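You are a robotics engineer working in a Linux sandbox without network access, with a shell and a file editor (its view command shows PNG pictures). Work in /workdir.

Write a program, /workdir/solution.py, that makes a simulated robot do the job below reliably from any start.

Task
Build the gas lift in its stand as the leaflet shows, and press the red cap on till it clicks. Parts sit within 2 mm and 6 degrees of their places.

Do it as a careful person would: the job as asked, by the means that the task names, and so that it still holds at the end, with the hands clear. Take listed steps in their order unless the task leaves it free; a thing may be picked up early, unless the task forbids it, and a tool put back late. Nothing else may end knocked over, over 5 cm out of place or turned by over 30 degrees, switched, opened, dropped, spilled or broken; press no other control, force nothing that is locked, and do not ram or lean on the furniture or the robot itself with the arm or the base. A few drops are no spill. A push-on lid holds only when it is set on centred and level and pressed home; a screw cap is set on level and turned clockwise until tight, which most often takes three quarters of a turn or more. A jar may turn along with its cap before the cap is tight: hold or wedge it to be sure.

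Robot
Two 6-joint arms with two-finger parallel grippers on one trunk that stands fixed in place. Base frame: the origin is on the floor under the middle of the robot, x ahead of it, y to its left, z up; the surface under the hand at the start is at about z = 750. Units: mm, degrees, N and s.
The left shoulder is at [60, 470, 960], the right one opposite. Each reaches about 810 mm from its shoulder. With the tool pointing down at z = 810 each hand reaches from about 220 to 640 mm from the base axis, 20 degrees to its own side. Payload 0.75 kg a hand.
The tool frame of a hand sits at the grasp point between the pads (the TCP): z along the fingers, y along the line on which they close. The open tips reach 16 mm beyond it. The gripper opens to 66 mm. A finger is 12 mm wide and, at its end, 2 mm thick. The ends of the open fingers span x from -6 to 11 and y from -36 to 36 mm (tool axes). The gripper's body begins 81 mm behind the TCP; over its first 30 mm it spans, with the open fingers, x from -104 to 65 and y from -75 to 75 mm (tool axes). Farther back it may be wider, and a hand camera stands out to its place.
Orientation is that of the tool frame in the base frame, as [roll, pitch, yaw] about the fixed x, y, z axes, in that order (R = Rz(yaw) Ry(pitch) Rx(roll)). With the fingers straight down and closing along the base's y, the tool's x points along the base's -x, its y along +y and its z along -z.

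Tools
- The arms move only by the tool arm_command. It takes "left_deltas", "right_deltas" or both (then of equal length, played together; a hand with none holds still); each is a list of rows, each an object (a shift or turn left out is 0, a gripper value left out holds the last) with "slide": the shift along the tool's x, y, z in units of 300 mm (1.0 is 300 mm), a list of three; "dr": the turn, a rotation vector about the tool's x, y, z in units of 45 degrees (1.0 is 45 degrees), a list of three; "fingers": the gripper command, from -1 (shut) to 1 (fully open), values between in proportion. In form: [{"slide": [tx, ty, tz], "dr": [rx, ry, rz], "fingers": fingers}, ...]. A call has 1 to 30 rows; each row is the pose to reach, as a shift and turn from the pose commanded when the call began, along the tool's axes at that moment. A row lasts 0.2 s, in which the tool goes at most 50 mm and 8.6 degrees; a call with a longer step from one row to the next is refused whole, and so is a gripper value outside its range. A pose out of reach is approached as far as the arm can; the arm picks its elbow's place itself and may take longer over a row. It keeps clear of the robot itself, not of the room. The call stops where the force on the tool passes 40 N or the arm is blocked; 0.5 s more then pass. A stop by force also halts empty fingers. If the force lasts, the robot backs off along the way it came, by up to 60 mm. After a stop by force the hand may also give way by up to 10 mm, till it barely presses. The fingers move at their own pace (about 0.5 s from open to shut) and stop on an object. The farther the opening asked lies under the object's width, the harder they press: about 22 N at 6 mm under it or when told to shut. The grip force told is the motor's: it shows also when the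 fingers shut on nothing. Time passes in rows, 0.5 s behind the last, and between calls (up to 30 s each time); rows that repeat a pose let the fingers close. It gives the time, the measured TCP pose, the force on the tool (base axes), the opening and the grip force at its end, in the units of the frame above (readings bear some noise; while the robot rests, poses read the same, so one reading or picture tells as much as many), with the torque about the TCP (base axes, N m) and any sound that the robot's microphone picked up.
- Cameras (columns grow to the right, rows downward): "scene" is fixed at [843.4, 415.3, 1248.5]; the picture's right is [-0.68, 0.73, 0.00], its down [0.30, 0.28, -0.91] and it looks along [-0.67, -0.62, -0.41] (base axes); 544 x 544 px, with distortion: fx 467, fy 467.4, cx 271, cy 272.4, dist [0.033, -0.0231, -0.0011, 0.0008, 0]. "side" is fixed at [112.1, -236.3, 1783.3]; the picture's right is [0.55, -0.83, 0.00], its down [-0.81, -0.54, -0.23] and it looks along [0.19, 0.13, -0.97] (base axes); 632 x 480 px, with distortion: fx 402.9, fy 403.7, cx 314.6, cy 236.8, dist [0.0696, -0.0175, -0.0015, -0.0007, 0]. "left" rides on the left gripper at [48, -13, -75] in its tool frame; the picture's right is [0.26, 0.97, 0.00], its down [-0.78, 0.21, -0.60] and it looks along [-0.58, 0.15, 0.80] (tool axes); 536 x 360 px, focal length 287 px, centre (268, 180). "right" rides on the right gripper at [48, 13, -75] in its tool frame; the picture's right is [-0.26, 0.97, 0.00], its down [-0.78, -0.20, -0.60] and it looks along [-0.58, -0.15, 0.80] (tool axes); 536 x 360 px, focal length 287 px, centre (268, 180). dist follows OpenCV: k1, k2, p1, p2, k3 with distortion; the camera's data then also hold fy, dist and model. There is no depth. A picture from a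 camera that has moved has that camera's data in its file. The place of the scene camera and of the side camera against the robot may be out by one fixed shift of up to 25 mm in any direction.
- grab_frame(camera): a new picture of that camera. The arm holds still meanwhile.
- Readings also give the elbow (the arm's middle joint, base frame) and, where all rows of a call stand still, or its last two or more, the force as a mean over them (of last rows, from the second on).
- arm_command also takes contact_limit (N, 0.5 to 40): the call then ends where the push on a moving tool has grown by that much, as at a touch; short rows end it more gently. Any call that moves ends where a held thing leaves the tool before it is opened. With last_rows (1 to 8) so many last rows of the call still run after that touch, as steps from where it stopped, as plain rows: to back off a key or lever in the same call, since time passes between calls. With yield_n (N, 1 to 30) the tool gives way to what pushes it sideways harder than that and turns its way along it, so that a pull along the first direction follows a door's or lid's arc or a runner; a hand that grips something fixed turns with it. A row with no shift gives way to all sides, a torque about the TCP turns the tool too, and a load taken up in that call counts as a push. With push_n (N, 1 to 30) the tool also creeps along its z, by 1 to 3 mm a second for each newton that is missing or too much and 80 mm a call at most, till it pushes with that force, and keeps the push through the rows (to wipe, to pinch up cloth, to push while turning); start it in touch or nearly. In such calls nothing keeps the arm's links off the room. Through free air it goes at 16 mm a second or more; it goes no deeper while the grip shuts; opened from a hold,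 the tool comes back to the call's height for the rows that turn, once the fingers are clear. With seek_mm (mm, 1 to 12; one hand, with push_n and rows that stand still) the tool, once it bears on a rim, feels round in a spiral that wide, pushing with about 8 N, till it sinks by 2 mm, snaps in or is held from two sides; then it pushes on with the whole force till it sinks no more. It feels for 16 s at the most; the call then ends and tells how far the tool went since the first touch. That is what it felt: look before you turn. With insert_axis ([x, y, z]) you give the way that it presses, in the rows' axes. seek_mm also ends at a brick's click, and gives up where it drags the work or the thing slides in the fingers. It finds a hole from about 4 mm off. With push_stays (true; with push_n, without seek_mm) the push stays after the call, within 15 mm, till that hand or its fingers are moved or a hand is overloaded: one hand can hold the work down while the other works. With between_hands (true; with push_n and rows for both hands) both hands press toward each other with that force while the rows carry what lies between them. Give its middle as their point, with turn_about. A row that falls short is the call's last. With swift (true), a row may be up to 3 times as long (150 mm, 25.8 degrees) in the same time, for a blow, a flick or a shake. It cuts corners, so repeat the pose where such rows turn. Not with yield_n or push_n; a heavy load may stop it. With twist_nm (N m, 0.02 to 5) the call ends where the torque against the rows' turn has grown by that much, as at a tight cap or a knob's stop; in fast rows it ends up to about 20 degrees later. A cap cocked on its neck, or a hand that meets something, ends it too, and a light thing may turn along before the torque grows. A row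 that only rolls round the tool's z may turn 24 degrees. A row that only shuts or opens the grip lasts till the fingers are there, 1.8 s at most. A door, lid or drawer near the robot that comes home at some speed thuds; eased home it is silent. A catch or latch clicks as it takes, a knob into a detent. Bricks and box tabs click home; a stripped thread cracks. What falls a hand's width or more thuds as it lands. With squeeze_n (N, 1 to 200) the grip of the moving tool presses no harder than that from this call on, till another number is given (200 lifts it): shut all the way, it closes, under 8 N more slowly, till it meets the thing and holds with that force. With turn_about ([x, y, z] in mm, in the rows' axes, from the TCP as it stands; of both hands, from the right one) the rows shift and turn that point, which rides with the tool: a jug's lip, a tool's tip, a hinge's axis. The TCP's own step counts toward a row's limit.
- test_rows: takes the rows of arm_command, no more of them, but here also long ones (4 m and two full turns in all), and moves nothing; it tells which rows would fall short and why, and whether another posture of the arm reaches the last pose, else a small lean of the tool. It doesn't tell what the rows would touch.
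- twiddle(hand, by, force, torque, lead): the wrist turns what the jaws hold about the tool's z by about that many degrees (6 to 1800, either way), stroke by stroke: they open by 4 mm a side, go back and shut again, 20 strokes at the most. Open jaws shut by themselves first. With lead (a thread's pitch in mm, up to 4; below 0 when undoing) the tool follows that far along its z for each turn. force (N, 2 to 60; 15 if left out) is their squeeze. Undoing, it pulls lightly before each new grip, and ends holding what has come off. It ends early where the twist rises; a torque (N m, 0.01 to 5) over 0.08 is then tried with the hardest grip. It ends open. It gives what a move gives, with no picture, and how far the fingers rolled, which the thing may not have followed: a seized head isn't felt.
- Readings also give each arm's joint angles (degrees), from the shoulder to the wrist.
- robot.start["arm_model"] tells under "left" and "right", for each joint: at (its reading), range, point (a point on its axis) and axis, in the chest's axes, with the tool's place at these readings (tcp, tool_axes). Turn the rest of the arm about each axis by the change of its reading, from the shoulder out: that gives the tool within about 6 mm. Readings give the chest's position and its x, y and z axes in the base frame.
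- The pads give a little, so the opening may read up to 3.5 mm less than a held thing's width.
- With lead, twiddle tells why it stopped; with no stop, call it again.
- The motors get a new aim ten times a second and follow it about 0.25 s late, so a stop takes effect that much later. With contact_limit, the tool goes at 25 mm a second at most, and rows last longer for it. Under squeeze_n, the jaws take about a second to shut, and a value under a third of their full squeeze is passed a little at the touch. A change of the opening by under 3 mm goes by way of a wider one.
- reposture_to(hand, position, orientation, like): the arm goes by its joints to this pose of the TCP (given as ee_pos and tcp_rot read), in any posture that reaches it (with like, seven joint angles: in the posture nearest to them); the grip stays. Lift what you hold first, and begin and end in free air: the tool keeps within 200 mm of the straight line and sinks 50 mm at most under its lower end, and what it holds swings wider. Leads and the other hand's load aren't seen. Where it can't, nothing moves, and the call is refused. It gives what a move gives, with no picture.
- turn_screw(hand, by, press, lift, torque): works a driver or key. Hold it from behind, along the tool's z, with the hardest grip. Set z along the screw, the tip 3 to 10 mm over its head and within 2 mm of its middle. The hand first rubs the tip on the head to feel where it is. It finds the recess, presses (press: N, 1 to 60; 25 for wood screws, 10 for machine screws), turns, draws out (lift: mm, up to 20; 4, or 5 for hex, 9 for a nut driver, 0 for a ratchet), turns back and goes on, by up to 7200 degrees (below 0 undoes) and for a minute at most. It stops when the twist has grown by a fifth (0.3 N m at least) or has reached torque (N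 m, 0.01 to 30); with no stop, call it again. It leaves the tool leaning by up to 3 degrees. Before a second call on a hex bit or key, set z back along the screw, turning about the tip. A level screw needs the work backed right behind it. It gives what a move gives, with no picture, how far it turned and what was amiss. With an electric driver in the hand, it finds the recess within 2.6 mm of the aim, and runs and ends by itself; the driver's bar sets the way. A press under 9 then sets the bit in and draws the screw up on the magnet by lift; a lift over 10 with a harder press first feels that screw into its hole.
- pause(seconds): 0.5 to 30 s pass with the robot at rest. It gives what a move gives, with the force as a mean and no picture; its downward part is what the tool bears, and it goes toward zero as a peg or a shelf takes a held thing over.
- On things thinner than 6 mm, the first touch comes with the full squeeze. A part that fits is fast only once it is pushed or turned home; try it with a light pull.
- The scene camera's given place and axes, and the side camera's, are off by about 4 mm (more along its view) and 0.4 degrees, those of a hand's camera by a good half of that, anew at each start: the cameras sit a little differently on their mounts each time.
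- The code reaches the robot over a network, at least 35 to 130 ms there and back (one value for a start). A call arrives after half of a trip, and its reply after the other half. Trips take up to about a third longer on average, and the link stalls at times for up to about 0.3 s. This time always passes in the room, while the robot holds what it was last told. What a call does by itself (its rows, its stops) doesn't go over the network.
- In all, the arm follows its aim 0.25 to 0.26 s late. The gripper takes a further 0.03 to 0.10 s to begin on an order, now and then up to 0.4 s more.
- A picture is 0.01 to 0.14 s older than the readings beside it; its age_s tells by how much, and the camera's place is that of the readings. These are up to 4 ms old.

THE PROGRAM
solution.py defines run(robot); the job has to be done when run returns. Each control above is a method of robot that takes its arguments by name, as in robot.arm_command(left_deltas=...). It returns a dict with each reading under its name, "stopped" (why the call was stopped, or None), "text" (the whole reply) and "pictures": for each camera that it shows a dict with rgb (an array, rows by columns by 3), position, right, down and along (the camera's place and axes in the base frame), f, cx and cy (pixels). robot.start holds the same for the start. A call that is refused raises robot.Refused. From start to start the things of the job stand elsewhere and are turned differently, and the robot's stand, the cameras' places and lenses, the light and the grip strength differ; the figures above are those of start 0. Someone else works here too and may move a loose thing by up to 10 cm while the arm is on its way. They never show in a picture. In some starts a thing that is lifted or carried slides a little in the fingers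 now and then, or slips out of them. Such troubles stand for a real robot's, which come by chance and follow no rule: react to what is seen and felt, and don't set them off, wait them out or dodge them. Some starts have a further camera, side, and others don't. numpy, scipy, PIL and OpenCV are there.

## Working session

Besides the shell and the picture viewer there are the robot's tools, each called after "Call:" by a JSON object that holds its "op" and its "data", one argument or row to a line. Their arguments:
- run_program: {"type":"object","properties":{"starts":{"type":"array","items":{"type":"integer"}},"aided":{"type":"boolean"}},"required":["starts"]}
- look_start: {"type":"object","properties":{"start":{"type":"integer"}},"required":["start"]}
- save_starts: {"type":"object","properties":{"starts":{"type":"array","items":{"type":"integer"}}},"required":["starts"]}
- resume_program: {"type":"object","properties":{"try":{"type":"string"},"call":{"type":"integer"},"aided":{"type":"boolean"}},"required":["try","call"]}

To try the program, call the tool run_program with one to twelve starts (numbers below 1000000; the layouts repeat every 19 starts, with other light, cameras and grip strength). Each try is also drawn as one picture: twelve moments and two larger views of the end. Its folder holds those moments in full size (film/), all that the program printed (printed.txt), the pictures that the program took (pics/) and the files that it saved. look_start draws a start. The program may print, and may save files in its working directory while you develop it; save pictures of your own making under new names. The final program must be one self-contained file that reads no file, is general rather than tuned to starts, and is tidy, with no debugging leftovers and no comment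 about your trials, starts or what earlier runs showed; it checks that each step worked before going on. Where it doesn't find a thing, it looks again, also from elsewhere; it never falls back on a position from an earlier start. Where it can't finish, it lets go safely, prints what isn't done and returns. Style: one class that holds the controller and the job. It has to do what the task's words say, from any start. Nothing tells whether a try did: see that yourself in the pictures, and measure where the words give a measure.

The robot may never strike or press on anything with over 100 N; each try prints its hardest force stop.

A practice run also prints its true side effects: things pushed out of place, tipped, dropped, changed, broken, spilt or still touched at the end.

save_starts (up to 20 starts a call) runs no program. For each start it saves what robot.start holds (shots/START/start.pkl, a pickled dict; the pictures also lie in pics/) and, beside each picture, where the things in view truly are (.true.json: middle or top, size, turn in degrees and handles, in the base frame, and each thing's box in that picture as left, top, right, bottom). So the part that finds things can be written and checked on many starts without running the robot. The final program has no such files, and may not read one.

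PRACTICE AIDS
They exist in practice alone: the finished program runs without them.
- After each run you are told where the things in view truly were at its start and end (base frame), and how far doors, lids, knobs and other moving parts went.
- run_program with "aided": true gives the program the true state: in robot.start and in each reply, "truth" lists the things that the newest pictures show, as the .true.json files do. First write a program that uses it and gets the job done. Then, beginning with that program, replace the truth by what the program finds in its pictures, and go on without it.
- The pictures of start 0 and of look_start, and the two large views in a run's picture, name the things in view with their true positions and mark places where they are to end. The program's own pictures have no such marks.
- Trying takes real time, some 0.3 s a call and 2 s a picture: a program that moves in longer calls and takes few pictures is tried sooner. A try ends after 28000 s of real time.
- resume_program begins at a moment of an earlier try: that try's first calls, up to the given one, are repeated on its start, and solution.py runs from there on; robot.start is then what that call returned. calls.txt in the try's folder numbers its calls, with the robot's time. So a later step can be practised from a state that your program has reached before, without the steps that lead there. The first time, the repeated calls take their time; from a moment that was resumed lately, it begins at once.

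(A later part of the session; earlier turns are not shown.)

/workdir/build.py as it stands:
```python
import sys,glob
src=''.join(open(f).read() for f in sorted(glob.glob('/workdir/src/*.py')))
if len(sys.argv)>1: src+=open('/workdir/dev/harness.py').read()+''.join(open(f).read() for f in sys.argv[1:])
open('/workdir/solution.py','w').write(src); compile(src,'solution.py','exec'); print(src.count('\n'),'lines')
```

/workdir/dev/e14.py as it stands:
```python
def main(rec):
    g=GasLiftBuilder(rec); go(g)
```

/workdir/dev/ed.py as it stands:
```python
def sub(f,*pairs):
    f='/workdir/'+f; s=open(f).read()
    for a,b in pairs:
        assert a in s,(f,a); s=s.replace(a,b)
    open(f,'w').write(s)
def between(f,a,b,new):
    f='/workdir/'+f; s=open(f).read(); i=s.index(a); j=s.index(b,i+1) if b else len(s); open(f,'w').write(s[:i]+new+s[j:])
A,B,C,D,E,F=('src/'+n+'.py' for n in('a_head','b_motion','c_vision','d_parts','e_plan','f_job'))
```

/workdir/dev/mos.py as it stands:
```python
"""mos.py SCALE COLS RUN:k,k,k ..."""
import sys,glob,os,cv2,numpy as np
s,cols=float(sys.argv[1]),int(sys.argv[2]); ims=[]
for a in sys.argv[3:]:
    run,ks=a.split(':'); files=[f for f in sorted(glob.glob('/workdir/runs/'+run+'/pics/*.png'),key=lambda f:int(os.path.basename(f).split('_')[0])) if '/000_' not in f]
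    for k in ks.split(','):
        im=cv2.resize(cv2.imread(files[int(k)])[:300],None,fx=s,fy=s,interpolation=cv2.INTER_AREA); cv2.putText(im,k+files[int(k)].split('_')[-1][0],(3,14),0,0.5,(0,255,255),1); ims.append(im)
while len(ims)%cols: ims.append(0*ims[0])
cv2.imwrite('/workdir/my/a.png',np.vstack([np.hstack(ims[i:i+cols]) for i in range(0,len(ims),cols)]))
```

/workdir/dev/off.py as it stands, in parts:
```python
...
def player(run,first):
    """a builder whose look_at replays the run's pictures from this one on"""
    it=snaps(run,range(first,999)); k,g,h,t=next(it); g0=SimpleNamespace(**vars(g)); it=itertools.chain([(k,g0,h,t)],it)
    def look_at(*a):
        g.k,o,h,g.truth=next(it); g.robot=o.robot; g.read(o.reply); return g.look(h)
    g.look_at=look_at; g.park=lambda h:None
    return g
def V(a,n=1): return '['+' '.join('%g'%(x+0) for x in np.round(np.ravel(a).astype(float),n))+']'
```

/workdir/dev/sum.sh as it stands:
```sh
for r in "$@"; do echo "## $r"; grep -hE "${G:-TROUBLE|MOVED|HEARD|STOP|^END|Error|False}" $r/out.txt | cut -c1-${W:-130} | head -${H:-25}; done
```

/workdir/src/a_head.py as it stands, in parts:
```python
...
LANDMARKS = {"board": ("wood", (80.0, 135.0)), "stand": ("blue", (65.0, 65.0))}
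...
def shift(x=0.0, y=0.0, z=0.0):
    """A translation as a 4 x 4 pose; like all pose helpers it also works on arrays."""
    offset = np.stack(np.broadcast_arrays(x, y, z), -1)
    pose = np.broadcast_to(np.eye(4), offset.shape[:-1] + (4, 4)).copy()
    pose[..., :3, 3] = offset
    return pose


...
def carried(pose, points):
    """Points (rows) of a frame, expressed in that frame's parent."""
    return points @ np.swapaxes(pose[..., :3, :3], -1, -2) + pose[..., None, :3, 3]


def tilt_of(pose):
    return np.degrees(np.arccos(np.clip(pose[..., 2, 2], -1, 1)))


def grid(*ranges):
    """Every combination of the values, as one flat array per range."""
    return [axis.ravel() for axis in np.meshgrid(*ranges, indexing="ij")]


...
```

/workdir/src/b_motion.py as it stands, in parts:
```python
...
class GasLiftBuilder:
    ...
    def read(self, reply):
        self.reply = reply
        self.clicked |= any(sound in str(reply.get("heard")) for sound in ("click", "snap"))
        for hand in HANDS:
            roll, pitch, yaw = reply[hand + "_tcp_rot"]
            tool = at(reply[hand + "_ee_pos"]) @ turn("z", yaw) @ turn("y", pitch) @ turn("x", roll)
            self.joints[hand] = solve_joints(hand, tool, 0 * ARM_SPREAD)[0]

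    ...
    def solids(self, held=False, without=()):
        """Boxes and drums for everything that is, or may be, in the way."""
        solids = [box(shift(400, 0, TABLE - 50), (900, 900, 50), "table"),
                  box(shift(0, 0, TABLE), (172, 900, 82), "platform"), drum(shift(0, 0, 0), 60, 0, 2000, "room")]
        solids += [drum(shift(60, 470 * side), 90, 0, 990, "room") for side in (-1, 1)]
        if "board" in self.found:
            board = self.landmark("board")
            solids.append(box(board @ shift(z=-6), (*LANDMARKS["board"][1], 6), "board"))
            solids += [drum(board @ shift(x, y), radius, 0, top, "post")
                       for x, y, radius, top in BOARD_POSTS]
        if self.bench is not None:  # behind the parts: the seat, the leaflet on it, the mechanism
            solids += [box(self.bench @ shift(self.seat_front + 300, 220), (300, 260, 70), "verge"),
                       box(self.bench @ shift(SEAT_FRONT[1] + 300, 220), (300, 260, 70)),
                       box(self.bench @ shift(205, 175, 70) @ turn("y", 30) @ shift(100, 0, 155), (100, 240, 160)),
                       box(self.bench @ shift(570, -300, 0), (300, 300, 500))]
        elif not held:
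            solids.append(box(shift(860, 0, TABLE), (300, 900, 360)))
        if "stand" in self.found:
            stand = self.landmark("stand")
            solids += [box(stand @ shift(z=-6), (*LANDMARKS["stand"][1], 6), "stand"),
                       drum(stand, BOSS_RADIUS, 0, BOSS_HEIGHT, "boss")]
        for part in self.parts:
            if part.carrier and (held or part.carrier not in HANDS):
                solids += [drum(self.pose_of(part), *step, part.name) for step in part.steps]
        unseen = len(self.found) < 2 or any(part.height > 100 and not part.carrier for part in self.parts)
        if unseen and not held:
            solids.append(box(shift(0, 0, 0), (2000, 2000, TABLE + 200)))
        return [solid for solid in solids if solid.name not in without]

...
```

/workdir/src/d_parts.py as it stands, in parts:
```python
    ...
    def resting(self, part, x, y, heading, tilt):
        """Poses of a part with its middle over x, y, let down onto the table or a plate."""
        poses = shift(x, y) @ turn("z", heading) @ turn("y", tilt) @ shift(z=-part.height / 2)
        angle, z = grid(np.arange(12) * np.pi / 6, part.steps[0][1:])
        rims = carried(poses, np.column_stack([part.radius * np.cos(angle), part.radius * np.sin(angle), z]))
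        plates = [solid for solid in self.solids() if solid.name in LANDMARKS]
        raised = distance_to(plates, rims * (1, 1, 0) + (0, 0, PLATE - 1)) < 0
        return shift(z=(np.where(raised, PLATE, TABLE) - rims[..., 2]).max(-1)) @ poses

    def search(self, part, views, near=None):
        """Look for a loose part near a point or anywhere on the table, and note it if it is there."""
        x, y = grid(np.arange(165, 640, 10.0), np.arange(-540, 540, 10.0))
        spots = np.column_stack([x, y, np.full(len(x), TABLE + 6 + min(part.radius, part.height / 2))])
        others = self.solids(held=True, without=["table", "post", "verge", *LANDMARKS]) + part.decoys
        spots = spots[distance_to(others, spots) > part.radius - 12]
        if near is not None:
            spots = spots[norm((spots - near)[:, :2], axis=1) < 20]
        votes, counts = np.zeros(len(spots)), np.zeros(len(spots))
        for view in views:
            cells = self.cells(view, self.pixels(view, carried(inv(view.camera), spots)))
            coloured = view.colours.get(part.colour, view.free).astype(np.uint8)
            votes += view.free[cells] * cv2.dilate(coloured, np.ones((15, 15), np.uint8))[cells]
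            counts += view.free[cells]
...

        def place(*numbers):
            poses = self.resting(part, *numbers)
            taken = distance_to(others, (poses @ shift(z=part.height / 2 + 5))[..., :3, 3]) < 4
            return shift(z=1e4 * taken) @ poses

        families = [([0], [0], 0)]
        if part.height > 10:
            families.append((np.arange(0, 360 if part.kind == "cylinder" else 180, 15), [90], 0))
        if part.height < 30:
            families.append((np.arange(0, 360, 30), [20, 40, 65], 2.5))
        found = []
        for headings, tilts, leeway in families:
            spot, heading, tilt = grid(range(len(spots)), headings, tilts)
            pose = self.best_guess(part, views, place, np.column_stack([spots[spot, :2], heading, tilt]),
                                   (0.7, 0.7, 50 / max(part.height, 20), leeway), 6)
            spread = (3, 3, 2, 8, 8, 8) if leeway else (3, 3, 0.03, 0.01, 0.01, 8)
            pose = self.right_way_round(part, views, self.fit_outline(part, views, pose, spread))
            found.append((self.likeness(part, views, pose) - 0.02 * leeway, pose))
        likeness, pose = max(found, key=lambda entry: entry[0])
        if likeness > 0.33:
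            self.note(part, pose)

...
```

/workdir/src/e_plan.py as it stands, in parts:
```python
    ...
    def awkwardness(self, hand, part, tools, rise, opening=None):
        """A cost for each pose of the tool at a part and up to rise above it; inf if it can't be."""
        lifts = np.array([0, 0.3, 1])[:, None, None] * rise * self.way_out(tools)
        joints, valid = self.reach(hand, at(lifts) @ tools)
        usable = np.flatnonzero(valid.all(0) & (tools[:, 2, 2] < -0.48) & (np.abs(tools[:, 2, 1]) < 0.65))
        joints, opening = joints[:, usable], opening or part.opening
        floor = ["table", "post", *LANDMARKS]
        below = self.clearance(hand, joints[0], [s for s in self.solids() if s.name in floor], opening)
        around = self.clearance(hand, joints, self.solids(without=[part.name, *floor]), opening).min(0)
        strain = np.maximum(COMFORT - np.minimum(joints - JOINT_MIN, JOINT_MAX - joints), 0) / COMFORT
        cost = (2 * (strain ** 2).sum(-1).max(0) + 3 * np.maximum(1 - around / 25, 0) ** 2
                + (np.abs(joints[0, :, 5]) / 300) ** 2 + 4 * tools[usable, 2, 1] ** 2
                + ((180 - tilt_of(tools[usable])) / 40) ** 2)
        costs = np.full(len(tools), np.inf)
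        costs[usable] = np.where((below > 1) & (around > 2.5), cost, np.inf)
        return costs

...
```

View /workdir/runs/024_start112/film.png

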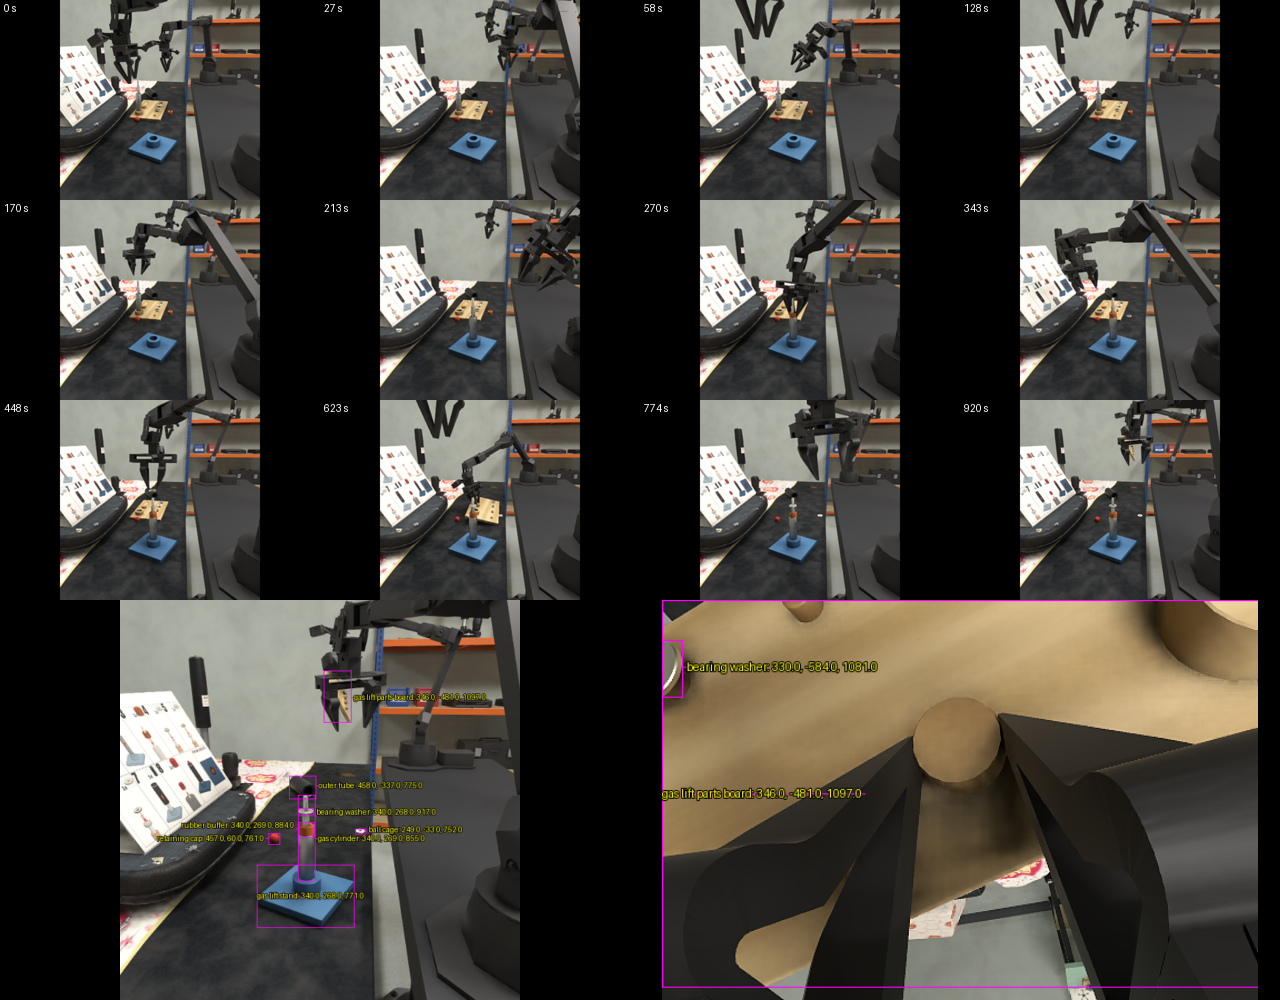

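```bash
cd /workdir && grep -l "slipped" runs/0[01]*/out.txt runs/02[0-3]*/out.txt; G="search|TROUBLE|DROP|===" H=12 sh dev/sum.sh runs/024_start120 ; G="search|TROUBLE|DROP|sink 6..-8" H=22 sh dev/sum.sh runs/024_start11[56] | grep -v "p19\|p22"; python dev/mos.py 0.6 3 024_start120:27,28,29,33,34,35
```

```text
runs/014_start2/out.txt
runs/015_start2/out.txt
runs/017_start3/out.txt
## runs/024_start120
#48 p19 search tube [419 -314 813]/0 [0.67 0.69 0.32]
#48 p19 search cap [254 -224 759]/0 [0.7 0.37 0.7]
#48 p19 search buffer [431 112 755]/2 [0.62 0.27 0.69]
#56 p22 search cap [254 -224 759]/0 [0.75 0.39 0.76]
#56 p22 === gas cylinder left pitch -10  q[-57 44 60 1 64 -1]
DROPPING gas cylinder
#70 p25 lower TROUBLE the gas cylinder slipped out of the fingers [0.62 0.36]
#107 p41 search cylinder [560 480 764]/90 [0.08 0.12 0.4]
#113 p44 search cylinder None [0.4 0.09 0.23]
#117 p46 advance TROUBLE the gas cylinder isn't on its seat [0.23 0.07]
#145 p58 search cylinder [565 458 764]/90 [0.09 0.24 0.39]
#153 p61 search cylinder None [0.39 0.1 0.25]
## runs/024_start115
DROPPING gas cylinder
#73 p26 lower TROUBLE the left arm can't reach far enough [0.26 0.03]
DROPPING lower washer
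#159 p42 lower TROUBLE the lower washer slipped out of the fingers [0.75 0.74]
#188 p54 search washer [309 -74 751]/0 [0.21 0.7 0.72]
#195 p57 search washer [309 -74 753]/1 [0.72 0.62 0.73]
#204 p59 sink 6..-8 -> -0.3 F[1.6 1.7 1.7 2.7 2.8 6.2] lag[0.7 -0.4 4.2]
## runs/024_start116
DROPPING lower washer
#161 p40 lower TROUBLE the lower washer slipped out of the fingers [0.7 0.7]
#189 p52 search washer [371 -22 763]/0 [0.17 0.73 0.66]
#196 p55 search washer [370 -23 764]/9 [0.66 0.47 0.53]
#199 p56 confirm TROUBLE the lower washer isn't where it was [0.53 0]
#227 p68 search washer [250 73 757]/29 [0.15 0.41 0.6]
#236 p71 search washer [250 73 758]/31 [0.6 0.45 0.73]
DROPPING ball cage
#287 p82 lower TROUBLE the ball cage slipped out of the fingers [0.61 0.61]
#315 p94 search cage [333 258 767]/3 [0.18 0.45 0.62]
#324 p97 search cage [333 258 764]/0 [0.62 0.6 0.63]
#324 p97 plan TROUBLE neither hand can deal with the ball cage [0.6 0.63]
#332 p100 search cage [334 258 767]/3 [0.63 0.54 0.61]
#342 p102 sink 6..-8 -> 2.5 F[2.9 3 2.6 2.6 2.9 9.5] lag[1 0 3.5]
```

View /workdir/my/a.png

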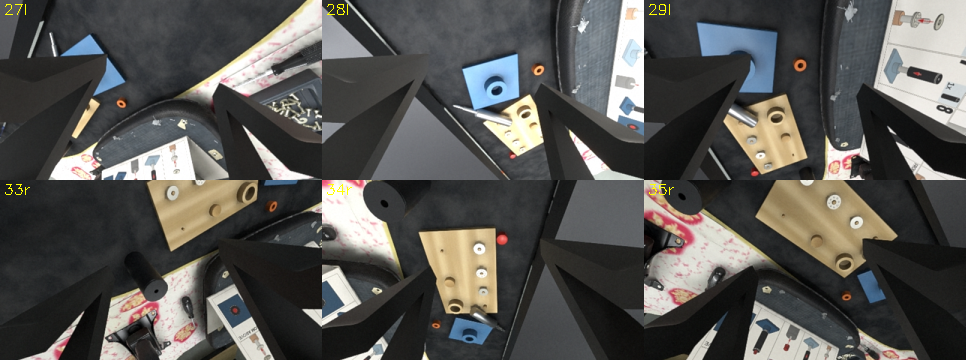

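```bash
cd /workdir && cat > /tmp/e.py <<'E'
exec(open('dev/ed.py').read())
sub(B,('''radius, 0, top, "post")''','''radius, 0, top, "post" if radius < 10 else "stub")'''))
sub(E,('floor = ["table", "post", *LANDMARKS]','floor = ["table", "post", "stub", *LANDMARKS]'))
sub(D,('''        others = self.solids(held=True, without=["table", "post", "verge", *LANDMARKS]) + part.decoys
''','''        allowed = ["table", "post", "verge", *LANDMARKS] + ["stub"] * (part.kind == "tube")
        others = self.solids(held=True, without=allowed) + part.decoys
'''),
('''        angle, z = grid(np.arange(12) * np.pi / 6, part.steps[0][1:])
        rims = carried(poses, np.column_stack([part.radius * np.cos(angle), part.radius * np.sin(angle), z]))
''','''        rims = carried(poses, np.array([(radius * np.cos(angle), radius * np.sin(angle), z)
                                        for radius, *ends in part.steps[::2] for z in ends
                                        for angle in np.arange(12) * np.pi / 6]))
'''),
('''15), [90], 0))''','''15), [90], 0.5))'''),
("spread = (3, 3, 2, 8, 8, 8) if leeway","spread = (3, 3, leeway, 8, 8, 8) if leeway"))
E
python /tmp/e.py; cat > dev/t8.py <<'E'
exec(open('/workdir/dev/off.py').read())
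for a in sys.argv[1:]:
  run,first,i=a.split(':'); g=player('runs/'+run,int(first)); p=g.parts[int(i)]; p.carrier=None
  vs=[g.look_at() for _ in range(12)]; t=time.time(); L=[]; old=g.likeness
  g.likeness=lambda p,v,pose:(L.append((old(p,v,pose),pose)),L[-1][0])[1]
  g.search(p,vs); print(a,'%.0fs'%(time.time()-t),[ '%.2f %s/%.0f'%(l,V((q@shift(z=p.height/2))[:3,3],0),tilt_of(q)) for l,q in L],[''.join(x[0] for x in v.anchors)+''.join('?'+x[0] for x in v.doubts) for v in vs])
E
python dev/t8.py 024_start120:47:0 024_start112:70:3 024_start116:41:2 023_start99:77:6
```

```text
024_start120:47:0 27s ['0.24 [581 -317 839]/0', '0.46 [250 63 768]/99'] ['sb', 'sb', 'sb', 'sb', 'sb', 'sb', 'b', 'b', 'sb', 'sb', 'sb', 'sb']
024_start112:70:3 25s ['0.40 [598 -332 752]/0', '0.64 [334 -44 761]/44'] ['sb', 'sb', 'sb', 'b', 'sb', 'b', 'b', 'sb', 'sb', 'b', 'sb', 'sb']
024_start116:41:2 21s ['0.39 [588 -283 751]/0', '0.66 [250 73 757]/29'] ['sb', 'sb', 'sb', 'sb', 'sb', 'b', 'sb', 'sb', 'b', 'sb', 'sb', 'sb']
023_start99:77:6 7s ['0.48 [498 -21 759]/0', '0.55 [499 -21 760]/88', '0.56 [499 -22 760]/24'] ['s', 'sb', 'sb', 'sb', 'sb', 'sb', 'sb', 'sb', 'b', 'sb', 'sb', 'sb']
```

```bash
cd /workdir && python build.py dev/spy.py dev/e14.py
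```

```text
1651 lines
```

Call:
{"op": "run_program", "data": {
  "starts": [99,103,111,108,112,113,101,102],
  "aided": true
}}

```text
start 99: the program ran to its end; ended at 1074 s after 546 calls; force stops 0; side effects: none; picture: runs/025_start99/film.png
truly, at the start (base frame, mm): gas lift stand middle [448.0, 95.0, 771.0], turned -101.0 degrees; gas cylinder middle [511.0, -95.0, 851.0], turned -92.0 degrees; rubber buffer middle [355.0, -346.0, 758.0], turned 10.0 degrees; bearing washer middle [425.0, -148.0, 771.0], turned -92.0 degrees; ball cage middle [423.0, -213.0, 772.0], turned -92.0 degrees; bearing washer middle [421.0, -278.0, 771.0], turned -92.0 degrees; outer tube middle [422.0, -81.0, 825.0], turned 57.0 degrees; retaining cap middle [494.0, -24.0, 761.0], turned 172.0 degrees; gas lift parts board middle [469.0, -184.0, 766.0], turned -92.0 degrees; screw middle [636.0, 224.0, 821.0], turned -90.0 degrees; gas lift leaflet middle [770.0, -10.0, 963.0], turned -90.0 degrees
truly, at the end (base frame, mm): gas lift stand middle [424.0, 147.0, 771.0], turned -100.0 degrees; gas cylinder middle [424.0, 147.0, 855.0], turned -49.0 degrees; rubber buffer middle [424.0, 146.0, 884.0], turned 137.0 degrees; bearing washer middle [424.0, 147.0, 917.0], turned -46.0 degrees; ball cage middle [424.0, 147.0, 921.0], turned -30.0 degrees; bearing washer middle [424.0, 147.0, 924.0], turned -94.0 degrees; outer tube middle [424.0, 146.0, 867.0], turned 52.0 degrees; retaining cap middle [424.0, 147.0, 940.0], turned -156.0 degrees
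truly, parts that move: tension knob turns from 0 (shut) to 2160 (open) degrees: 720 at the start, 720 to 720 on the way, 720 at the end; gas lift column slides from 0 (shut) to 100 (open) mm: 100 at the start, 100 to 100 on the way, 100 at the end; rocking housing turns from 0 (shut) to 12 (open) degrees: -0 at the start, -0 to -0 on the way, -0 at the end
Trouble: the stand isn't where it was.
Trouble: neither hand can deal with the rubber buffer.
Trouble: the red cap isn't where it was.
The gas lift is built and its cap has clicked.

start 103: the program ran to its end; ended at 861 s after 428 calls; force stops 0; side effects: none; picture: runs/025_start103/film.png
truly, at the start (base frame, mm): gas lift stand middle [418.0, 70.0, 771.0], turned 89.0 degrees; gas cylinder middle [508.0, -82.0, 851.0], turned -89.0 degrees; rubber buffer middle [523.0, -2.0, 758.0], turned -101.0 degrees; bearing washer middle [424.0, -139.0, 771.0], turned -89.0 degrees; ball cage middle [425.0, -204.0, 772.0], turned -89.0 degrees; bearing washer middle [426.0, -269.0, 771.0], turned -89.0 degrees; outer tube middle [489.0, -211.0, 825.0], turned -159.0 degrees; retaining cap middle [420.0, -361.0, 759.0], turned -123.0 degrees; gas lift parts board middle [469.0, -173.0, 766.0], turned -89.0 degrees; screw middle [636.0, 224.0, 821.0], turned -90.0 degrees; gas lift leaflet middle [770.0, -10.0, 963.0], turned -90.0 degrees; tension knob middle [764.0, -439.0, 846.0], turned to 720.0 degrees (shut 0.0, open 2160.0)
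truly, at the end (base frame, mm): gas lift stand middle [418.0, 70.0, 771.0], turned 89.0 degrees; gas cylinder middle [418.0, 70.0, 855.0], turned -82.0 degrees; rubber buffer middle [417.0, 69.0, 884.0], turned -151.0 degrees; bearing washer middle [418.0, 70.0, 917.0], turned 7.0 degrees; ball cage middle [418.0, 70.0, 921.0], turned -23.0 degrees; bearing washer middle [418.0, 70.0, 924.0], turned -122.0 degrees; outer tube middle [417.0, 70.0, 867.0], turned -122.0 degrees; retaining cap middle [418.0, 70.0, 940.0], turned -148.0 degrees
truly, parts that move: tension knob turns from 0 (shut) to 2160 (open) degrees: 720 at the start, 720 to 720 on the way, 720 at the end; rocking housing turns from 0 (shut) to 12 (open) degrees: -0 at the start, -0 to -0 on the way, -0 at the end; gas lift column slides from 0 (shut) to 100 (open) mm: 100 at the start, 100 to 100 on the way, 100 at the end
Trouble: neither hand can deal with the rubber buffer.
Trouble: neither hand can deal with the rubber buffer.
Trouble: neither hand can deal with the rubber buffer.
The gas lift is built and its cap has clicked.

start 111: the program ran to its end; ended at 870 s after 469 calls; force stops 0; side effects: none; picture: runs/025_start111/film.png
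truly, at the start (base frame, mm): gas lift stand middle [400.0, 174.0, 771.0], turned 140.0 degrees; gas cylinder middle [511.0, -68.0, 851.0], turned -90.0 degrees; rubber buffer middle [466.0, -101.0, 770.0], turned 88.0 degrees; bearing washer middle [426.0, -123.0, 771.0], turned -90.0 degrees; ball cage middle [425.0, -188.0, 772.0], turned -90.0 degrees; bearing washer middle [425.0, -253.0, 771.0], turned -90.0 degrees; outer tube middle [511.0, -158.0, 825.0], turned -90.0 degrees; retaining cap middle [348.0, -88.0, 759.0], turned 110.0 degrees; gas lift parts board middle [471.0, -158.0, 766.0], turned -90.0 degrees; screw middle [636.0, 274.0, 821.0], turned -90.0 degrees; gas lift leaflet middle [770.0, 40.0, 963.0], turned -90.0 degrees
truly, at the end (base frame, mm): gas lift stand middle [400.0, 174.0, 771.0], turned 140.0 degrees; gas cylinder middle [400.0, 174.0, 855.0], turned -48.0 degrees; rubber buffer middle [400.0, 173.0, 884.0], turned 128.0 degrees; bearing washer middle [400.0, 174.0, 917.0], turned -138.0 degrees; ball cage middle [400.0, 174.0, 921.0], turned -34.0 degrees; bearing washer middle [400.0, 174.0, 924.0], turned -121.0 degrees; outer tube middle [400.0, 173.0, 867.0], turned -52.0 degrees; retaining cap middle [400.0, 174.0, 940.0], turned 132.0 degrees
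truly, parts that move: tension knob turns from 0 (shut) to 2160 (open) degrees: 720 at the start, 720 to 720 on the way, 720 at the end; rocking housing turns from 0 (shut) to 12 (open) degrees: -0 at the start, -0 to -0 on the way, -0 at the end
Trouble: neither hand can deal with the rubber buffer.
Trouble: neither hand can deal with the rubber buffer.
Trouble: neither hand can deal with the rubber buffer.
Trouble: neither hand can deal with the rubber buffer.
Trouble: neither hand can deal with the rubber buffer.
Trouble: neither hand can deal with the rubber buffer.
Trouble: neither hand can deal with the rubber buffer.
Trouble: neither hand can deal with the rubber buffer.
The gas lift is built and its cap has clicked.

start 108: the program ran to its end; ended at 677 s after 378 calls; force stops 0; side effects: none; picture: runs/025_start108/film.png
truly, at the start (base frame, mm): gas lift stand middle [363.0, -4.0, 771.0], turned 174.0 degrees; gas cylinder middle [376.0, -137.0, 851.0], turned -89.0 degrees; rubber buffer middle [251.0, -17.0, 758.0], turned 134.0 degrees; bearing washer middle [292.0, -193.0, 771.0], turned -89.0 degrees; ball cage middle [293.0, -258.0, 772.0], turned -89.0 degrees; bearing washer middle [294.0, -323.0, 771.0], turned -89.0 degrees; outer tube middle [393.0, -192.0, 825.0], turned 178.0 degrees; retaining cap middle [408.0, -259.0, 771.0], turned -7.0 degrees; screw middle [536.0, 174.0, 821.0], turned -90.0 degrees; gas lift parts board middle [337.0, -228.0, 766.0], turned -89.0 degrees; gas lift leaflet middle [670.0, -60.0, 963.0], turned -90.0 degrees; screw middle [663.0, 167.0, 821.0], turned -90.0 degrees; chair seat middle [728.0, -18.0, 790.0], turned -90.0 degrees; tension knob middle [664.0, -489.0,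 846.0], turned to 720.0 degrees (shut 0.0, open 2160.0); gas lift column middle [746.0, -484.0, 1078.0], slid to 100.0 (shut 0.0, open 100.0); flat screwdriver middle [718.0, -292.0, 764.0], turned 6.0 degrees
truly, at the end (base frame, mm): gas lift stand middle [363.0, -4.0, 771.0], turned 174.0 degrees; gas cylinder middle [364.0, -4.0, 855.0], turned -100.0 degrees; rubber buffer middle [364.0, -4.0, 884.0], turned 40.0 degrees; bearing washer middle [364.0, -4.0, 917.0], turned -31.0 degrees; ball cage middle [363.0, -4.0, 921.0], turned -39.0 degrees; bearing washer middle [363.0, -4.0, 924.0], turned -175.0 degrees; outer tube middle [364.0, -5.0, 867.0], turned 168.0 degrees; retaining cap middle [364.0, -4.0, 940.0], turned 38.0 degrees; gas lift column middle [746.0, -484.0, 1078.0], slid to 100.0 (shut 0.0, open 100.0); tension knob middle [664.0, -489.0, 846.0], turned to 720.0 degrees (shut 0.0, open 2160.0); cross-head screwdriver middle [566.0, 350.0, 764.0], turned -95.0 degrees
truly, parts that move: tension knob turns from 0 (shut) to 2160 (open) degrees: 720 at the start, 720 to 720 on the way, 720 at the end; gas lift column slides from 0 (shut) to 100 (open) mm: 100 at the start, 100 to 100 on the way, 100 at the end; rocking housing turns from 0 (shut) to 12 (open) degrees: -0 at the start, -0 to -0 on the way, -0 at the end
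The gas lift is built and its cap has clicked.

start 112: the program ran to its end; ended at 728 s after 396 calls; force stops 0; side effects: gl cap is still touched; picture: runs/025_start112/film.png
truly, at the start (base frame, mm): gas lift stand middle [340.0, 268.0, 771.0], turned 159.0 degrees; gas cylinder middle [461.0, -3.0, 851.0], turned -93.0 degrees; rubber buffer middle [302.0, -52.0, 758.0], turned 92.0 degrees; bearing washer middle [373.0, -53.0, 771.0], turned -93.0 degrees; ball cage middle [369.0, -118.0, 772.0], turned -93.0 degrees; bearing washer middle [366.0, -183.0, 771.0], turned -93.0 degrees; outer tube middle [458.0, -337.0, 775.0], turned 32.0 degrees; retaining cap middle [457.0, 60.0, 761.0], turned -5.0 degrees; gas lift parts board middle [416.0, -91.0, 766.0], turned -93.0 degrees; screw middle [586.0, 324.0, 821.0], turned -90.0 degrees; screw middle [713.0, 316.0, 821.0], turned -90.0 degrees; gas lift leaflet middle [720.0, 90.0, 963.0], turned -90.0 degrees; screw middle [690.0, 469.0, 769.0], turned -159.0 degrees; screw middle [692.0, 475.0, 766.0], turned -45.0 degrees; screw middle [706.0, 474.0, 766.0], turned -141.0 degrees; screw middle [707.0, 478.0, 771.0], turned 26.0 degrees
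truly, at the end (base frame, mm): gas lift stand middle [340.0, 268.0, 771.0], turned 159.0 degrees; gas cylinder middle [339.0, 269.0, 855.0], turned -41.0 degrees; rubber buffer middle [339.0, 269.0, 884.0], turned -172.0 degrees; bearing washer middle [340.0, 269.0, 917.0], turned -139.0 degrees; ball cage middle [340.0, 269.0, 921.0], turned 17.0 degrees; bearing washer middle [340.0, 269.0, 924.0], turned -133.0 degrees; outer tube middle [339.0, 269.0, 867.0], turned -171.0 degrees; retaining cap middle [427.0, 63.0, 992.0], turned -6.0 degrees; gas lift parts board middle [411.0, -88.0, 766.0], turned -92.0 degrees; gas lift leaflet middle [720.0, 90.0, 963.0], turned -90.0 degrees; screw middle [586.0, 324.0, 821.0], turned -90.0 degrees; chair seat middle [778.0, 132.0, 790.0], turned -90.0 degrees; flat screwdriver middle [768.0, -142.0, 764.0], turned 6.0 degrees
truly, parts that move: tension knob turns from 0 (shut) to 2160 (open) degrees: 720 at the start, 720 to 720 on the way, 720 at the end; gas lift column slides from 0 (shut) to 100 (open) mm: 100 at the start, 100 to 100 on the way, 100 at the end; rocking housing turns from 0 (shut) to 12 (open) degrees: -0 at the start, -0 to -0 on the way, -0 at the end; height lever turns from 0 (shut) to 10 (open) degrees: -0 at the start, -0 to -0 on the way, -0 at the end
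Trouble: neither hand can deal with the red cap.
Trouble: neither hand can deal with the red cap.
Trouble: neither hand can deal with the red cap.
Trouble: neither hand can deal with the red cap.
Trouble: neither hand can deal with the red cap.
Trouble: neither hand can deal with the red cap.
Trouble: neither hand can deal with the red cap.
Trouble: neither hand can deal with the red cap.
Trouble: neither hand can deal with the red cap.
rec)
         ~~~~^^^^^
  File "solution.py", line 1651, in main
    g=GasLiftBuilder(rec); go(g)
                           ~~^^^
  File "solution.py", line 1649, in go
    g.stand_back=sb; g.pick=pk; g.build(); P('END',[p.name for p in g.undone()],'cpu %.0f'%time.process_time())
                                ~~~~~~~^^
  File "solution.py", line 1546, in build
    self.stand_back()
    ~~~~~~~~~~~~~~~^^
  File "solution.py", line 1646, in sb
    if n[0]>MAXT[0]: raise SystemError('too many troubles')
                     ^^^^^^^^^^^^^^^^^^^^^^^^^^^^^^^^^^^^^^
SystemError: too many troubles

start 113: the program ran to its end; ended at 782 s after 405 calls; force stops 0; side effects: none; picture: runs/025_start113/film.png
truly, at the start (base frame, mm): gas lift stand middle [395.0, 245.0, 771.0], turned 178.0 degrees; gas cylinder middle [415.0, -18.0, 851.0], turned -83.0 degrees; rubber buffer middle [472.0, -211.0, 770.0], turned -112.0 degrees; bearing washer middle [337.0, -83.0, 771.0], turned -83.0 degrees; ball cage middle [345.0, -147.0, 772.0], turned -83.0 degrees; bearing washer middle [353.0, -212.0, 771.0], turned -83.0 degrees; outer tube middle [426.0, -107.0, 825.0], turned -83.0 degrees; retaining cap middle [306.0, 67.0, 759.0], turned 132.0 degrees; gas lift parts board middle [386.0, -112.0, 766.0],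 turned -83.0 degrees; screw middle [586.0, 324.0, 821.0], turned -90.0 degrees; gas lift leaflet middle [720.0, 90.0, 963.0], turned -90.0 degrees
truly, at the end (base frame, mm): gas lift stand middle [395.0, 244.0, 771.0], turned 178.0 degrees; gas cylinder middle [395.0, 244.0, 855.0], turned -48.0 degrees; rubber buffer middle [394.0, 244.0, 884.0], turned -108.0 degrees; bearing washer middle [394.0, 244.0, 917.0], turned 16.0 degrees; ball cage middle [394.0, 244.0, 921.0], turned 27.0 degrees; bearing washer middle [394.0, 244.0, 924.0], turned 117.0 degrees; outer tube middle [395.0, 244.0, 867.0], turned -88.0 degrees; retaining cap middle [395.0, 244.0, 940.0], turned 160.0 degrees; screw middle [586.0, 324.0, 821.0], turned -90.0 degrees
truly, parts that move: tension knob turns from 0 (shut) to 2160 (open) degrees: 720 at the start, 720 to 720 on the way, 720 at the end; gas lift column slides from 0 (shut) to 100 (open) mm: 100 at the start, 100 to 100 on the way, 100 at the end; rocking housing turns from 0 (shut) to 12 (open) degrees: -0 at the start, -0 to -0 on the way, -0 at the end
The gas lift is built and its cap has clicked.

start 101: the program ran to its end; ended at 775 s after 413 calls; force stops 0; side effects: none; picture: runs/025_start101/film.png
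truly, at the start (base frame, mm): gas lift stand middle [317.0, 139.0, 771.0], turned -15.0 degrees; gas cylinder middle [379.0, -14.0, 851.0], turned -87.0 degrees; rubber buffer middle [433.0, 113.0, 758.0], turned -76.0 degrees; bearing washer middle [297.0, -73.0, 771.0], turned -87.0 degrees; ball cage middle [301.0, -138.0, 772.0], turned -87.0 degrees; bearing washer middle [304.0, -203.0, 771.0], turned -87.0 degrees; outer tube middle [418.0, -313.0, 813.0], turned -58.0 degrees; retaining cap middle [254.0, -221.0, 759.0], turned 141.0 degrees; gas lift parts board middle [344.0, -106.0, 766.0], turned -87.0 degrees; tension knob middle [664.0, -389.0, 846.0], turned to 720.0 degrees (shut 0.0, open 2160.0); gas lift leaflet middle [670.0, 40.0, 963.0], turned -90.0 degrees; flat screwdriver middle [718.0, -192.0, 764.0], turned 6.0 degrees; screw middle [536.0, 274.0, 821.0], turned -90.0 degrees; gas lift column middle [746.0, -384.0, 1078.0], slid to 100.0 (shut 0.0, open 100.0)
truly, at the end (base frame, mm): gas lift stand middle [317.0, 139.0, 771.0], turned -15.0 degrees; gas cylinder middle [316.0, 139.0, 855.0], turned -85.0 degrees; rubber buffer middle [316.0, 139.0, 884.0], turned -62.0 degrees; bearing washer middle [316.0, 140.0, 917.0], turned -4.0 degrees; ball cage middle [316.0, 140.0, 921.0], turned -124.0 degrees; bearing washer middle [316.0, 140.0, 924.0], turned 86.0 degrees; outer tube middle [315.0, 139.0, 867.0], turned -21.0 degrees; retaining cap middle [316.0, 139.0, 940.0], turned 164.0 degrees; gas lift column middle [746.0, -384.0, 1078.0], slid to 100.0 (shut 0.0, open 100.0); screw middle [536.0, 274.0, 821.0], turned -90.0 degrees; cross-head screwdriver middle [566.0, 450.0, 764.0], turned -95.0 degrees; tension knob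 middle [664.0, -389.0, 846.0], turned to 720.0 degrees (shut 0.0, open 2160.0)
truly, parts that move: tension knob turns from 0 (shut) to 2160 (open) degrees: 720 at the start, 720 to 720 on the way, 720 at the end; gas lift column slides from 0 (shut) to 100 (open) mm: 100 at the start, 100 to 100 on the way, 100 at the end; rocking housing turns from 0 (shut) to 12 (open) degrees: -0 at the start, -0 to -0 on the way, -0 at the end; height lever turns from 0 (shut) to 10 (open) degrees: -0 at the start, -0 to -0 on the way, -0 at the end
The gas lift is built and its cap has clicked.

start 102: the program ran to its end; ended at 982 s after 520 calls; force stops 0; side effects: none; picture: runs/025_start102/film.png
truly, at the start (base frame, mm): gas lift stand middle [361.0, 172.0, 771.0], turned 161.0 degrees; gas cylinder middle [405.0, -64.0, 851.0], turned -95.0 degrees; rubber buffer middle [367.0, 25.0, 758.0], turned 118.0 degrees; bearing washer middle [315.0, -111.0, 771.0], turned -95.0 degrees; ball cage middle [310.0, -176.0, 772.0], turned -95.0 degrees; bearing washer middle [304.0, -240.0, 771.0], turned -95.0 degrees; outer tube middle [397.0, -153.0, 825.0], turned -95.0 degrees; retaining cap middle [348.0, -29.0, 771.0], turned -136.0 degrees; gas lift parts board middle [357.0, -150.0, 766.0], turned -95.0 degrees; gas lift leaflet middle [670.0, 40.0, 963.0], turned -90.0 degrees; flat screwdriver middle [718.0, -192.0, 764.0], turned 6.0 degrees; screw middle [536.0, 274.0, 821.0], turned -90.0 degrees; tension knob middle [664.0, -389.0, 846.0], turned to 720.0 degrees (shut 0.0, open 2160.0); chair seat middle [728.0, 82.0, 790.0], turned -90.0 degrees; rocking housing middle [719.0, -385.0, 809.0], turned to -0.0 degrees (shut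 0.0, open 12.0); gas lift column middle [746.0, -384.0, 1078.0], slid to 100.0 (shut 0.0, open 100.0)
truly, at the end (base frame, mm): gas lift stand middle [361.0, 172.0, 771.0], turned 161.0 degrees; gas cylinder middle [360.0, 172.0, 855.0], turned -36.0 degrees; rubber buffer middle [360.0, 172.0, 884.0], turned 150.0 degrees; bearing washer middle [361.0, 173.0, 917.0], turned 11.0 degrees; ball cage middle [361.0, 173.0, 921.0], turned -13.0 degrees; bearing washer middle [361.0, 173.0, 924.0], turned 158.0 degrees; outer tube middle [360.0, 172.0, 867.0], turned -134.0 degrees; retaining cap middle [360.0, 172.0, 940.0], turned -117.0 degrees; gas lift column middle [746.0, -384.0, 1078.0], slid to 100.0 (shut 0.0, open 100.0); screw middle [536.0, 274.0, 821.0], turned -90.0 degrees; tension knob middle [664.0, -389.0, 846.0], turned to 720.0 degrees (shut 0.0, open 2160.0)
truly, parts that move: tension knob turns from 0 (shut) to 2160 (open) degrees: 720 at the start, 720 to 720 on the way, 720 at the end; rocking housing turns from 0 (shut) to 12 (open) degrees: -0 at the start, -0 to -0 on the way, -0 at the end; gas lift column slides from 0 (shut) to 100 (open) mm: 100 at the start, 100 to 100 on the way, 100 at the end
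Trouble: the outer tube slipped out of the fingers.
The gas lift is built and its cap has clicked.
```

```bash
cd /workdir; G="search buffer|TROUBLE|MOVED|=== (rubber|outer)" H=24 W=110 sh dev/sum.sh runs/025_start{99,103,111}; awk '/=== red cap/{f=1} f' runs/025_start112/out.txt | cut -c1-130 | head -12; grep -B4 -A6 "slipped" runs/025_start102/out.txt | cut -c1-130
```

```text
## runs/025_start99
#49 p19 search buffer [360 -344 758]/0 [0.45 0.19 0.48]
  #53 MOVED gas lift stand [448.0, 95.0, 771.0] [424.0, 147.0, 771.0] 0
  #70 MOVED gas cylinder [511.0, -95.0, 851.0] [509.0, -97.0, 893.0] 1
  #95 MOVED gas cylinder [345.0, -2.0, 839.0] [343.0, 0.0, 881.0] 2
#97 p31 lower TROUBLE the stand isn't where it was [0.56 0.56]
#140 p43 === rubber buffer right pitch -0 relay q[23 21 125 -2 36 -3]
  #151 MOVED rubber buffer [355.0, -346.0, 758.0] [357.0, -346.0, 811.0] 1
#151 p46 plan TROUBLE neither hand can deal with the rubber buffer [0.72 0.72]
#167 p49 === rubber buffer left pitch 10  q[-63 54 61 10 64 98]
  #171 MOVED rubber buffer [345.0, -14.0, 768.0] [344.0, -16.0, 758.0] 0
  #181 MOVED rubber buffer [344.0, -16.0, 758.0] [345.0, -16.0, 807.0] 0
  #266 MOVED ball cage [423.0, -213.0, 772.0] [423.0, -214.0, 822.0] 2
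#348 p84 === outer tube left pitch -30  q[-56 49 54 -4 47 3]
  #358 MOVED outer tube [422.0, -81.0, 825.0] [420.0, -78.0, 862.0] 1
  #423 MOVED retaining cap [494.0, -24.0, 761.0] [486.0, -27.0, 820.0] 90
  #447 MOVED retaining cap [339.0, -64.0, 761.0] [338.0, -61.0, 823.0] 90
  #461 MOVED retaining cap [383.0, 38.0, 768.0] [381.0, 38.0, 759.0] 0
#461 p102 confirm TROUBLE the red cap isn't where it was [0.62 0.17]
  #507 MOVED retaining cap [381.0, 38.0, 759.0] [380.0, 36.0, 810.0] 0
## runs/025_start103
#48 p19 search buffer [524 3 755]/2 [0.61 0.24 0.69]
  #68 MOVED gas cylinder [508.0, -82.0, 851.0] [506.0, -84.0, 892.0] 1
#93 p29 plan TROUBLE neither hand can deal with the rubber buffer [0.61 0.63]
#99 p32 search buffer [524 2 756]/2 [0.57 0.15 0.73]
#101 p32 plan TROUBLE neither hand can deal with the rubber buffer [0.15 0.73]
#107 p35 search buffer [525 2 755]/2 [0.43 0.22 0.78]
#109 p35 plan TROUBLE neither hand can deal with the rubber buffer [0.22 0.78]
#118 p38 search buffer [525 3 758]/0 [0.72 0.29 0.72]
#120 p38 === rubber buffer left pitch 30  q[-42 57 59 -18 34 -152]
  #134 MOVED rubber buffer [523.0, -2.0, 758.0] [520.0, 0.0, 801.0] 1
  #223 MOVED ball cage [425.0, -204.0, 772.0] [425.0, -205.0, 822.0] 2
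#281 p70 === outer tube right pitch -0 relay q[31 36 72 -1 73 1]
  #292 MOVED outer tube [489.0, -211.0, 825.0] [488.0, -213.0, 870.0] 1
#304 p75 === outer tube left pitch -20  q[-62 44 63 -3 51 0]
  #315 MOVED outer tube [345.0, -71.0, 813.0] [343.0, -67.0, 851.0] 1
  #383 MOVED retaining cap [420.0, -361.0, 759.0] [418.0, -361.0, 810.0] 0
## runs/025_start111
#49 p19 search buffer [469 -102 770]/0 [0.68 0.27 0.69]
  #70 MOVED gas cylinder [511.0, -68.0, 851.0] [510.0, -70.0, 865.0] 1
  #94 MOVED gas cylinder [351.0, 62.0, 839.0] [350.0, 65.0, 882.0] 1
#118 p34 === rubber buffer right pitch -20 relay q[49 45 77 -23 49 65]
  #130 MOVED rubber buffer [466.0, -101.0, 770.0] [466.0, -104.0, 818.0] 2
#130 p37 plan TROUBLE neither hand can deal with the rubber buffer [0.72 0.72]
#133 p38 plan TROUBLE neither hand can deal with the rubber buffer [0.7 0.7]
#136 p39 plan TROUBLE neither hand can deal with the rubber buffer [0.7 0.7]
#139 p40 plan TROUBLE neither hand can deal with the rubber buffer [0.7 0.7]
#142 p41 plan TROUBLE neither hand can deal with the rubber buffer [0.69 0.69]
#145 p42 plan TROUBLE neither hand can deal with the rubber buffer [0.69 0.69]
#148 p43 plan TROUBLE neither hand can deal with the rubber buffer [0.69 0.69]
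#151 p44 plan TROUBLE neither hand can deal with the rubber buffer [0.69 0.69]
#167 p47 === rubber buffer left pitch 10  q[-55 52 64 2 75 2]
  #170 MOVED rubber buffer [351.0, 65.0, 768.0] [354.0, 66.0, 758.0] 0
  #179 MOVED rubber buffer [354.0, 66.0, 758.0] [351.0, 66.0, 807.0] 1
  #269 MOVED ball cage [425.0, -188.0, 772.0] [425.0, -190.0, 823.0] 2
#329 p79 === outer tube right pitch -10 relay q[35 38 69 -2 64 1]
  #340 MOVED outer tube [510.0, -158.0, 825.0] [510.0, -160.0, 867.0] 0
#352 p84 === outer tube left pitch -10  q[-58 40 68 2 63 -3]
  #365 MOVED outer tube [357.0, -1.0, 813.0] [356.0, 0.0, 853.0] 1
  #429 MOVED retaining cap [348.0, -88.0, 759.0] [346.0, -86.0, 803.0] 1
#361 p82 === red cap left pitch -60 relay q[-41 46 82 -30 34 -97]
#363 p83 confirm 0.72 m[119.1 -204.6 -0.4]/88 t[117 -208 -1]/87 b 
#365 p84 confirm 0.71 m[119 -204.5 -0.4]/88 t[117 -208 -1]/87 b 
#369 p84 sink 6..0 -> None F[2.7 3.6 3.4 3.4 2.7 4.9] lag[-0.8 -0.7 -0.3]
  #372 MOVED retaining cap [457.0, 60.0, 761.0] [447.0, 63.0, 824.0] 87
#372 p85 cg [0.67 0.67] w20.6 [10.5 0.2 14.5][-58.6 -0.3] m[109.4 -201 62.7]/86 t[107 -205 62]/87 b
#372 p85 plan TROUBLE neither hand can deal with the red cap [0.67 0.67]
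#375 p86 cg [0.49 0.61] w20.6 [10.4 0.2 14.6][-58.4 -0.8] m[89.9 -200 218.3]/86 t[88 -204 220]/87 sb
#375 p86 plan TROUBLE neither hand can deal with the red cap [0.49 0.61]
#378 p87 cg [0.47 0.61] w20.6 [10.3 0.3 14.7][-58.4 -1.2] m[89.3 -200.1 222]/86 t[87 -204 224]/87 sb
#378 p87 plan TROUBLE neither hand can deal with the red cap [0.47 0.61]
#381 p88 cg [0.66 0.61] w20.6 [9.9 0 13][-52.1 -1.5] m[89.7 -199.7 226.1]/80 t[87 -204 226]/87 sb
  #339 MOVED outer tube [254.0, 29.0, 813.0] [252.0, 32.0, 857.0] 1
#339 p81 cg [0.7 0.7] w49.3 [2.8 -0.4 115.3][-0.1 0.3] m[-108.3 -140 92]/1 t[-109 -140 95]/1 bs
  #340 STOPPED stopped in row 20 (left hand): the held thing left the tool; the commanded pose is now the measured one
  #340 HEARD thud [-5.2, 4.8, -5.5] [2.4, 0.2, 2.4]
#340 p81 travel TROUBLE the outer tube slipped out of the fingers [0.7 0.7]
#369 p93 search tube [330 45 783]/83 [0.7 0.17 0.46]
#376 p96 search tube [330 46 782]/98 [0.46 0.11 0.55]
#376 p96 === outer tube right pitch 60 relay q[50 42 92 67 33 -79]
#379 p97 confirm 0.67 m[-28.4 -121 20]/98 t[-28 -122 21]/98 ?s 
#381 p98 confirm 0.65 m[-28 -118.8 20.2]/98 t[-28 -122 21]/98 ?s 
#385 p98 sink 6..0 -> None F[4.1 2.7 3.8 3.8 2.7 2.9] lag[-0.4 0.3 0.5]
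```

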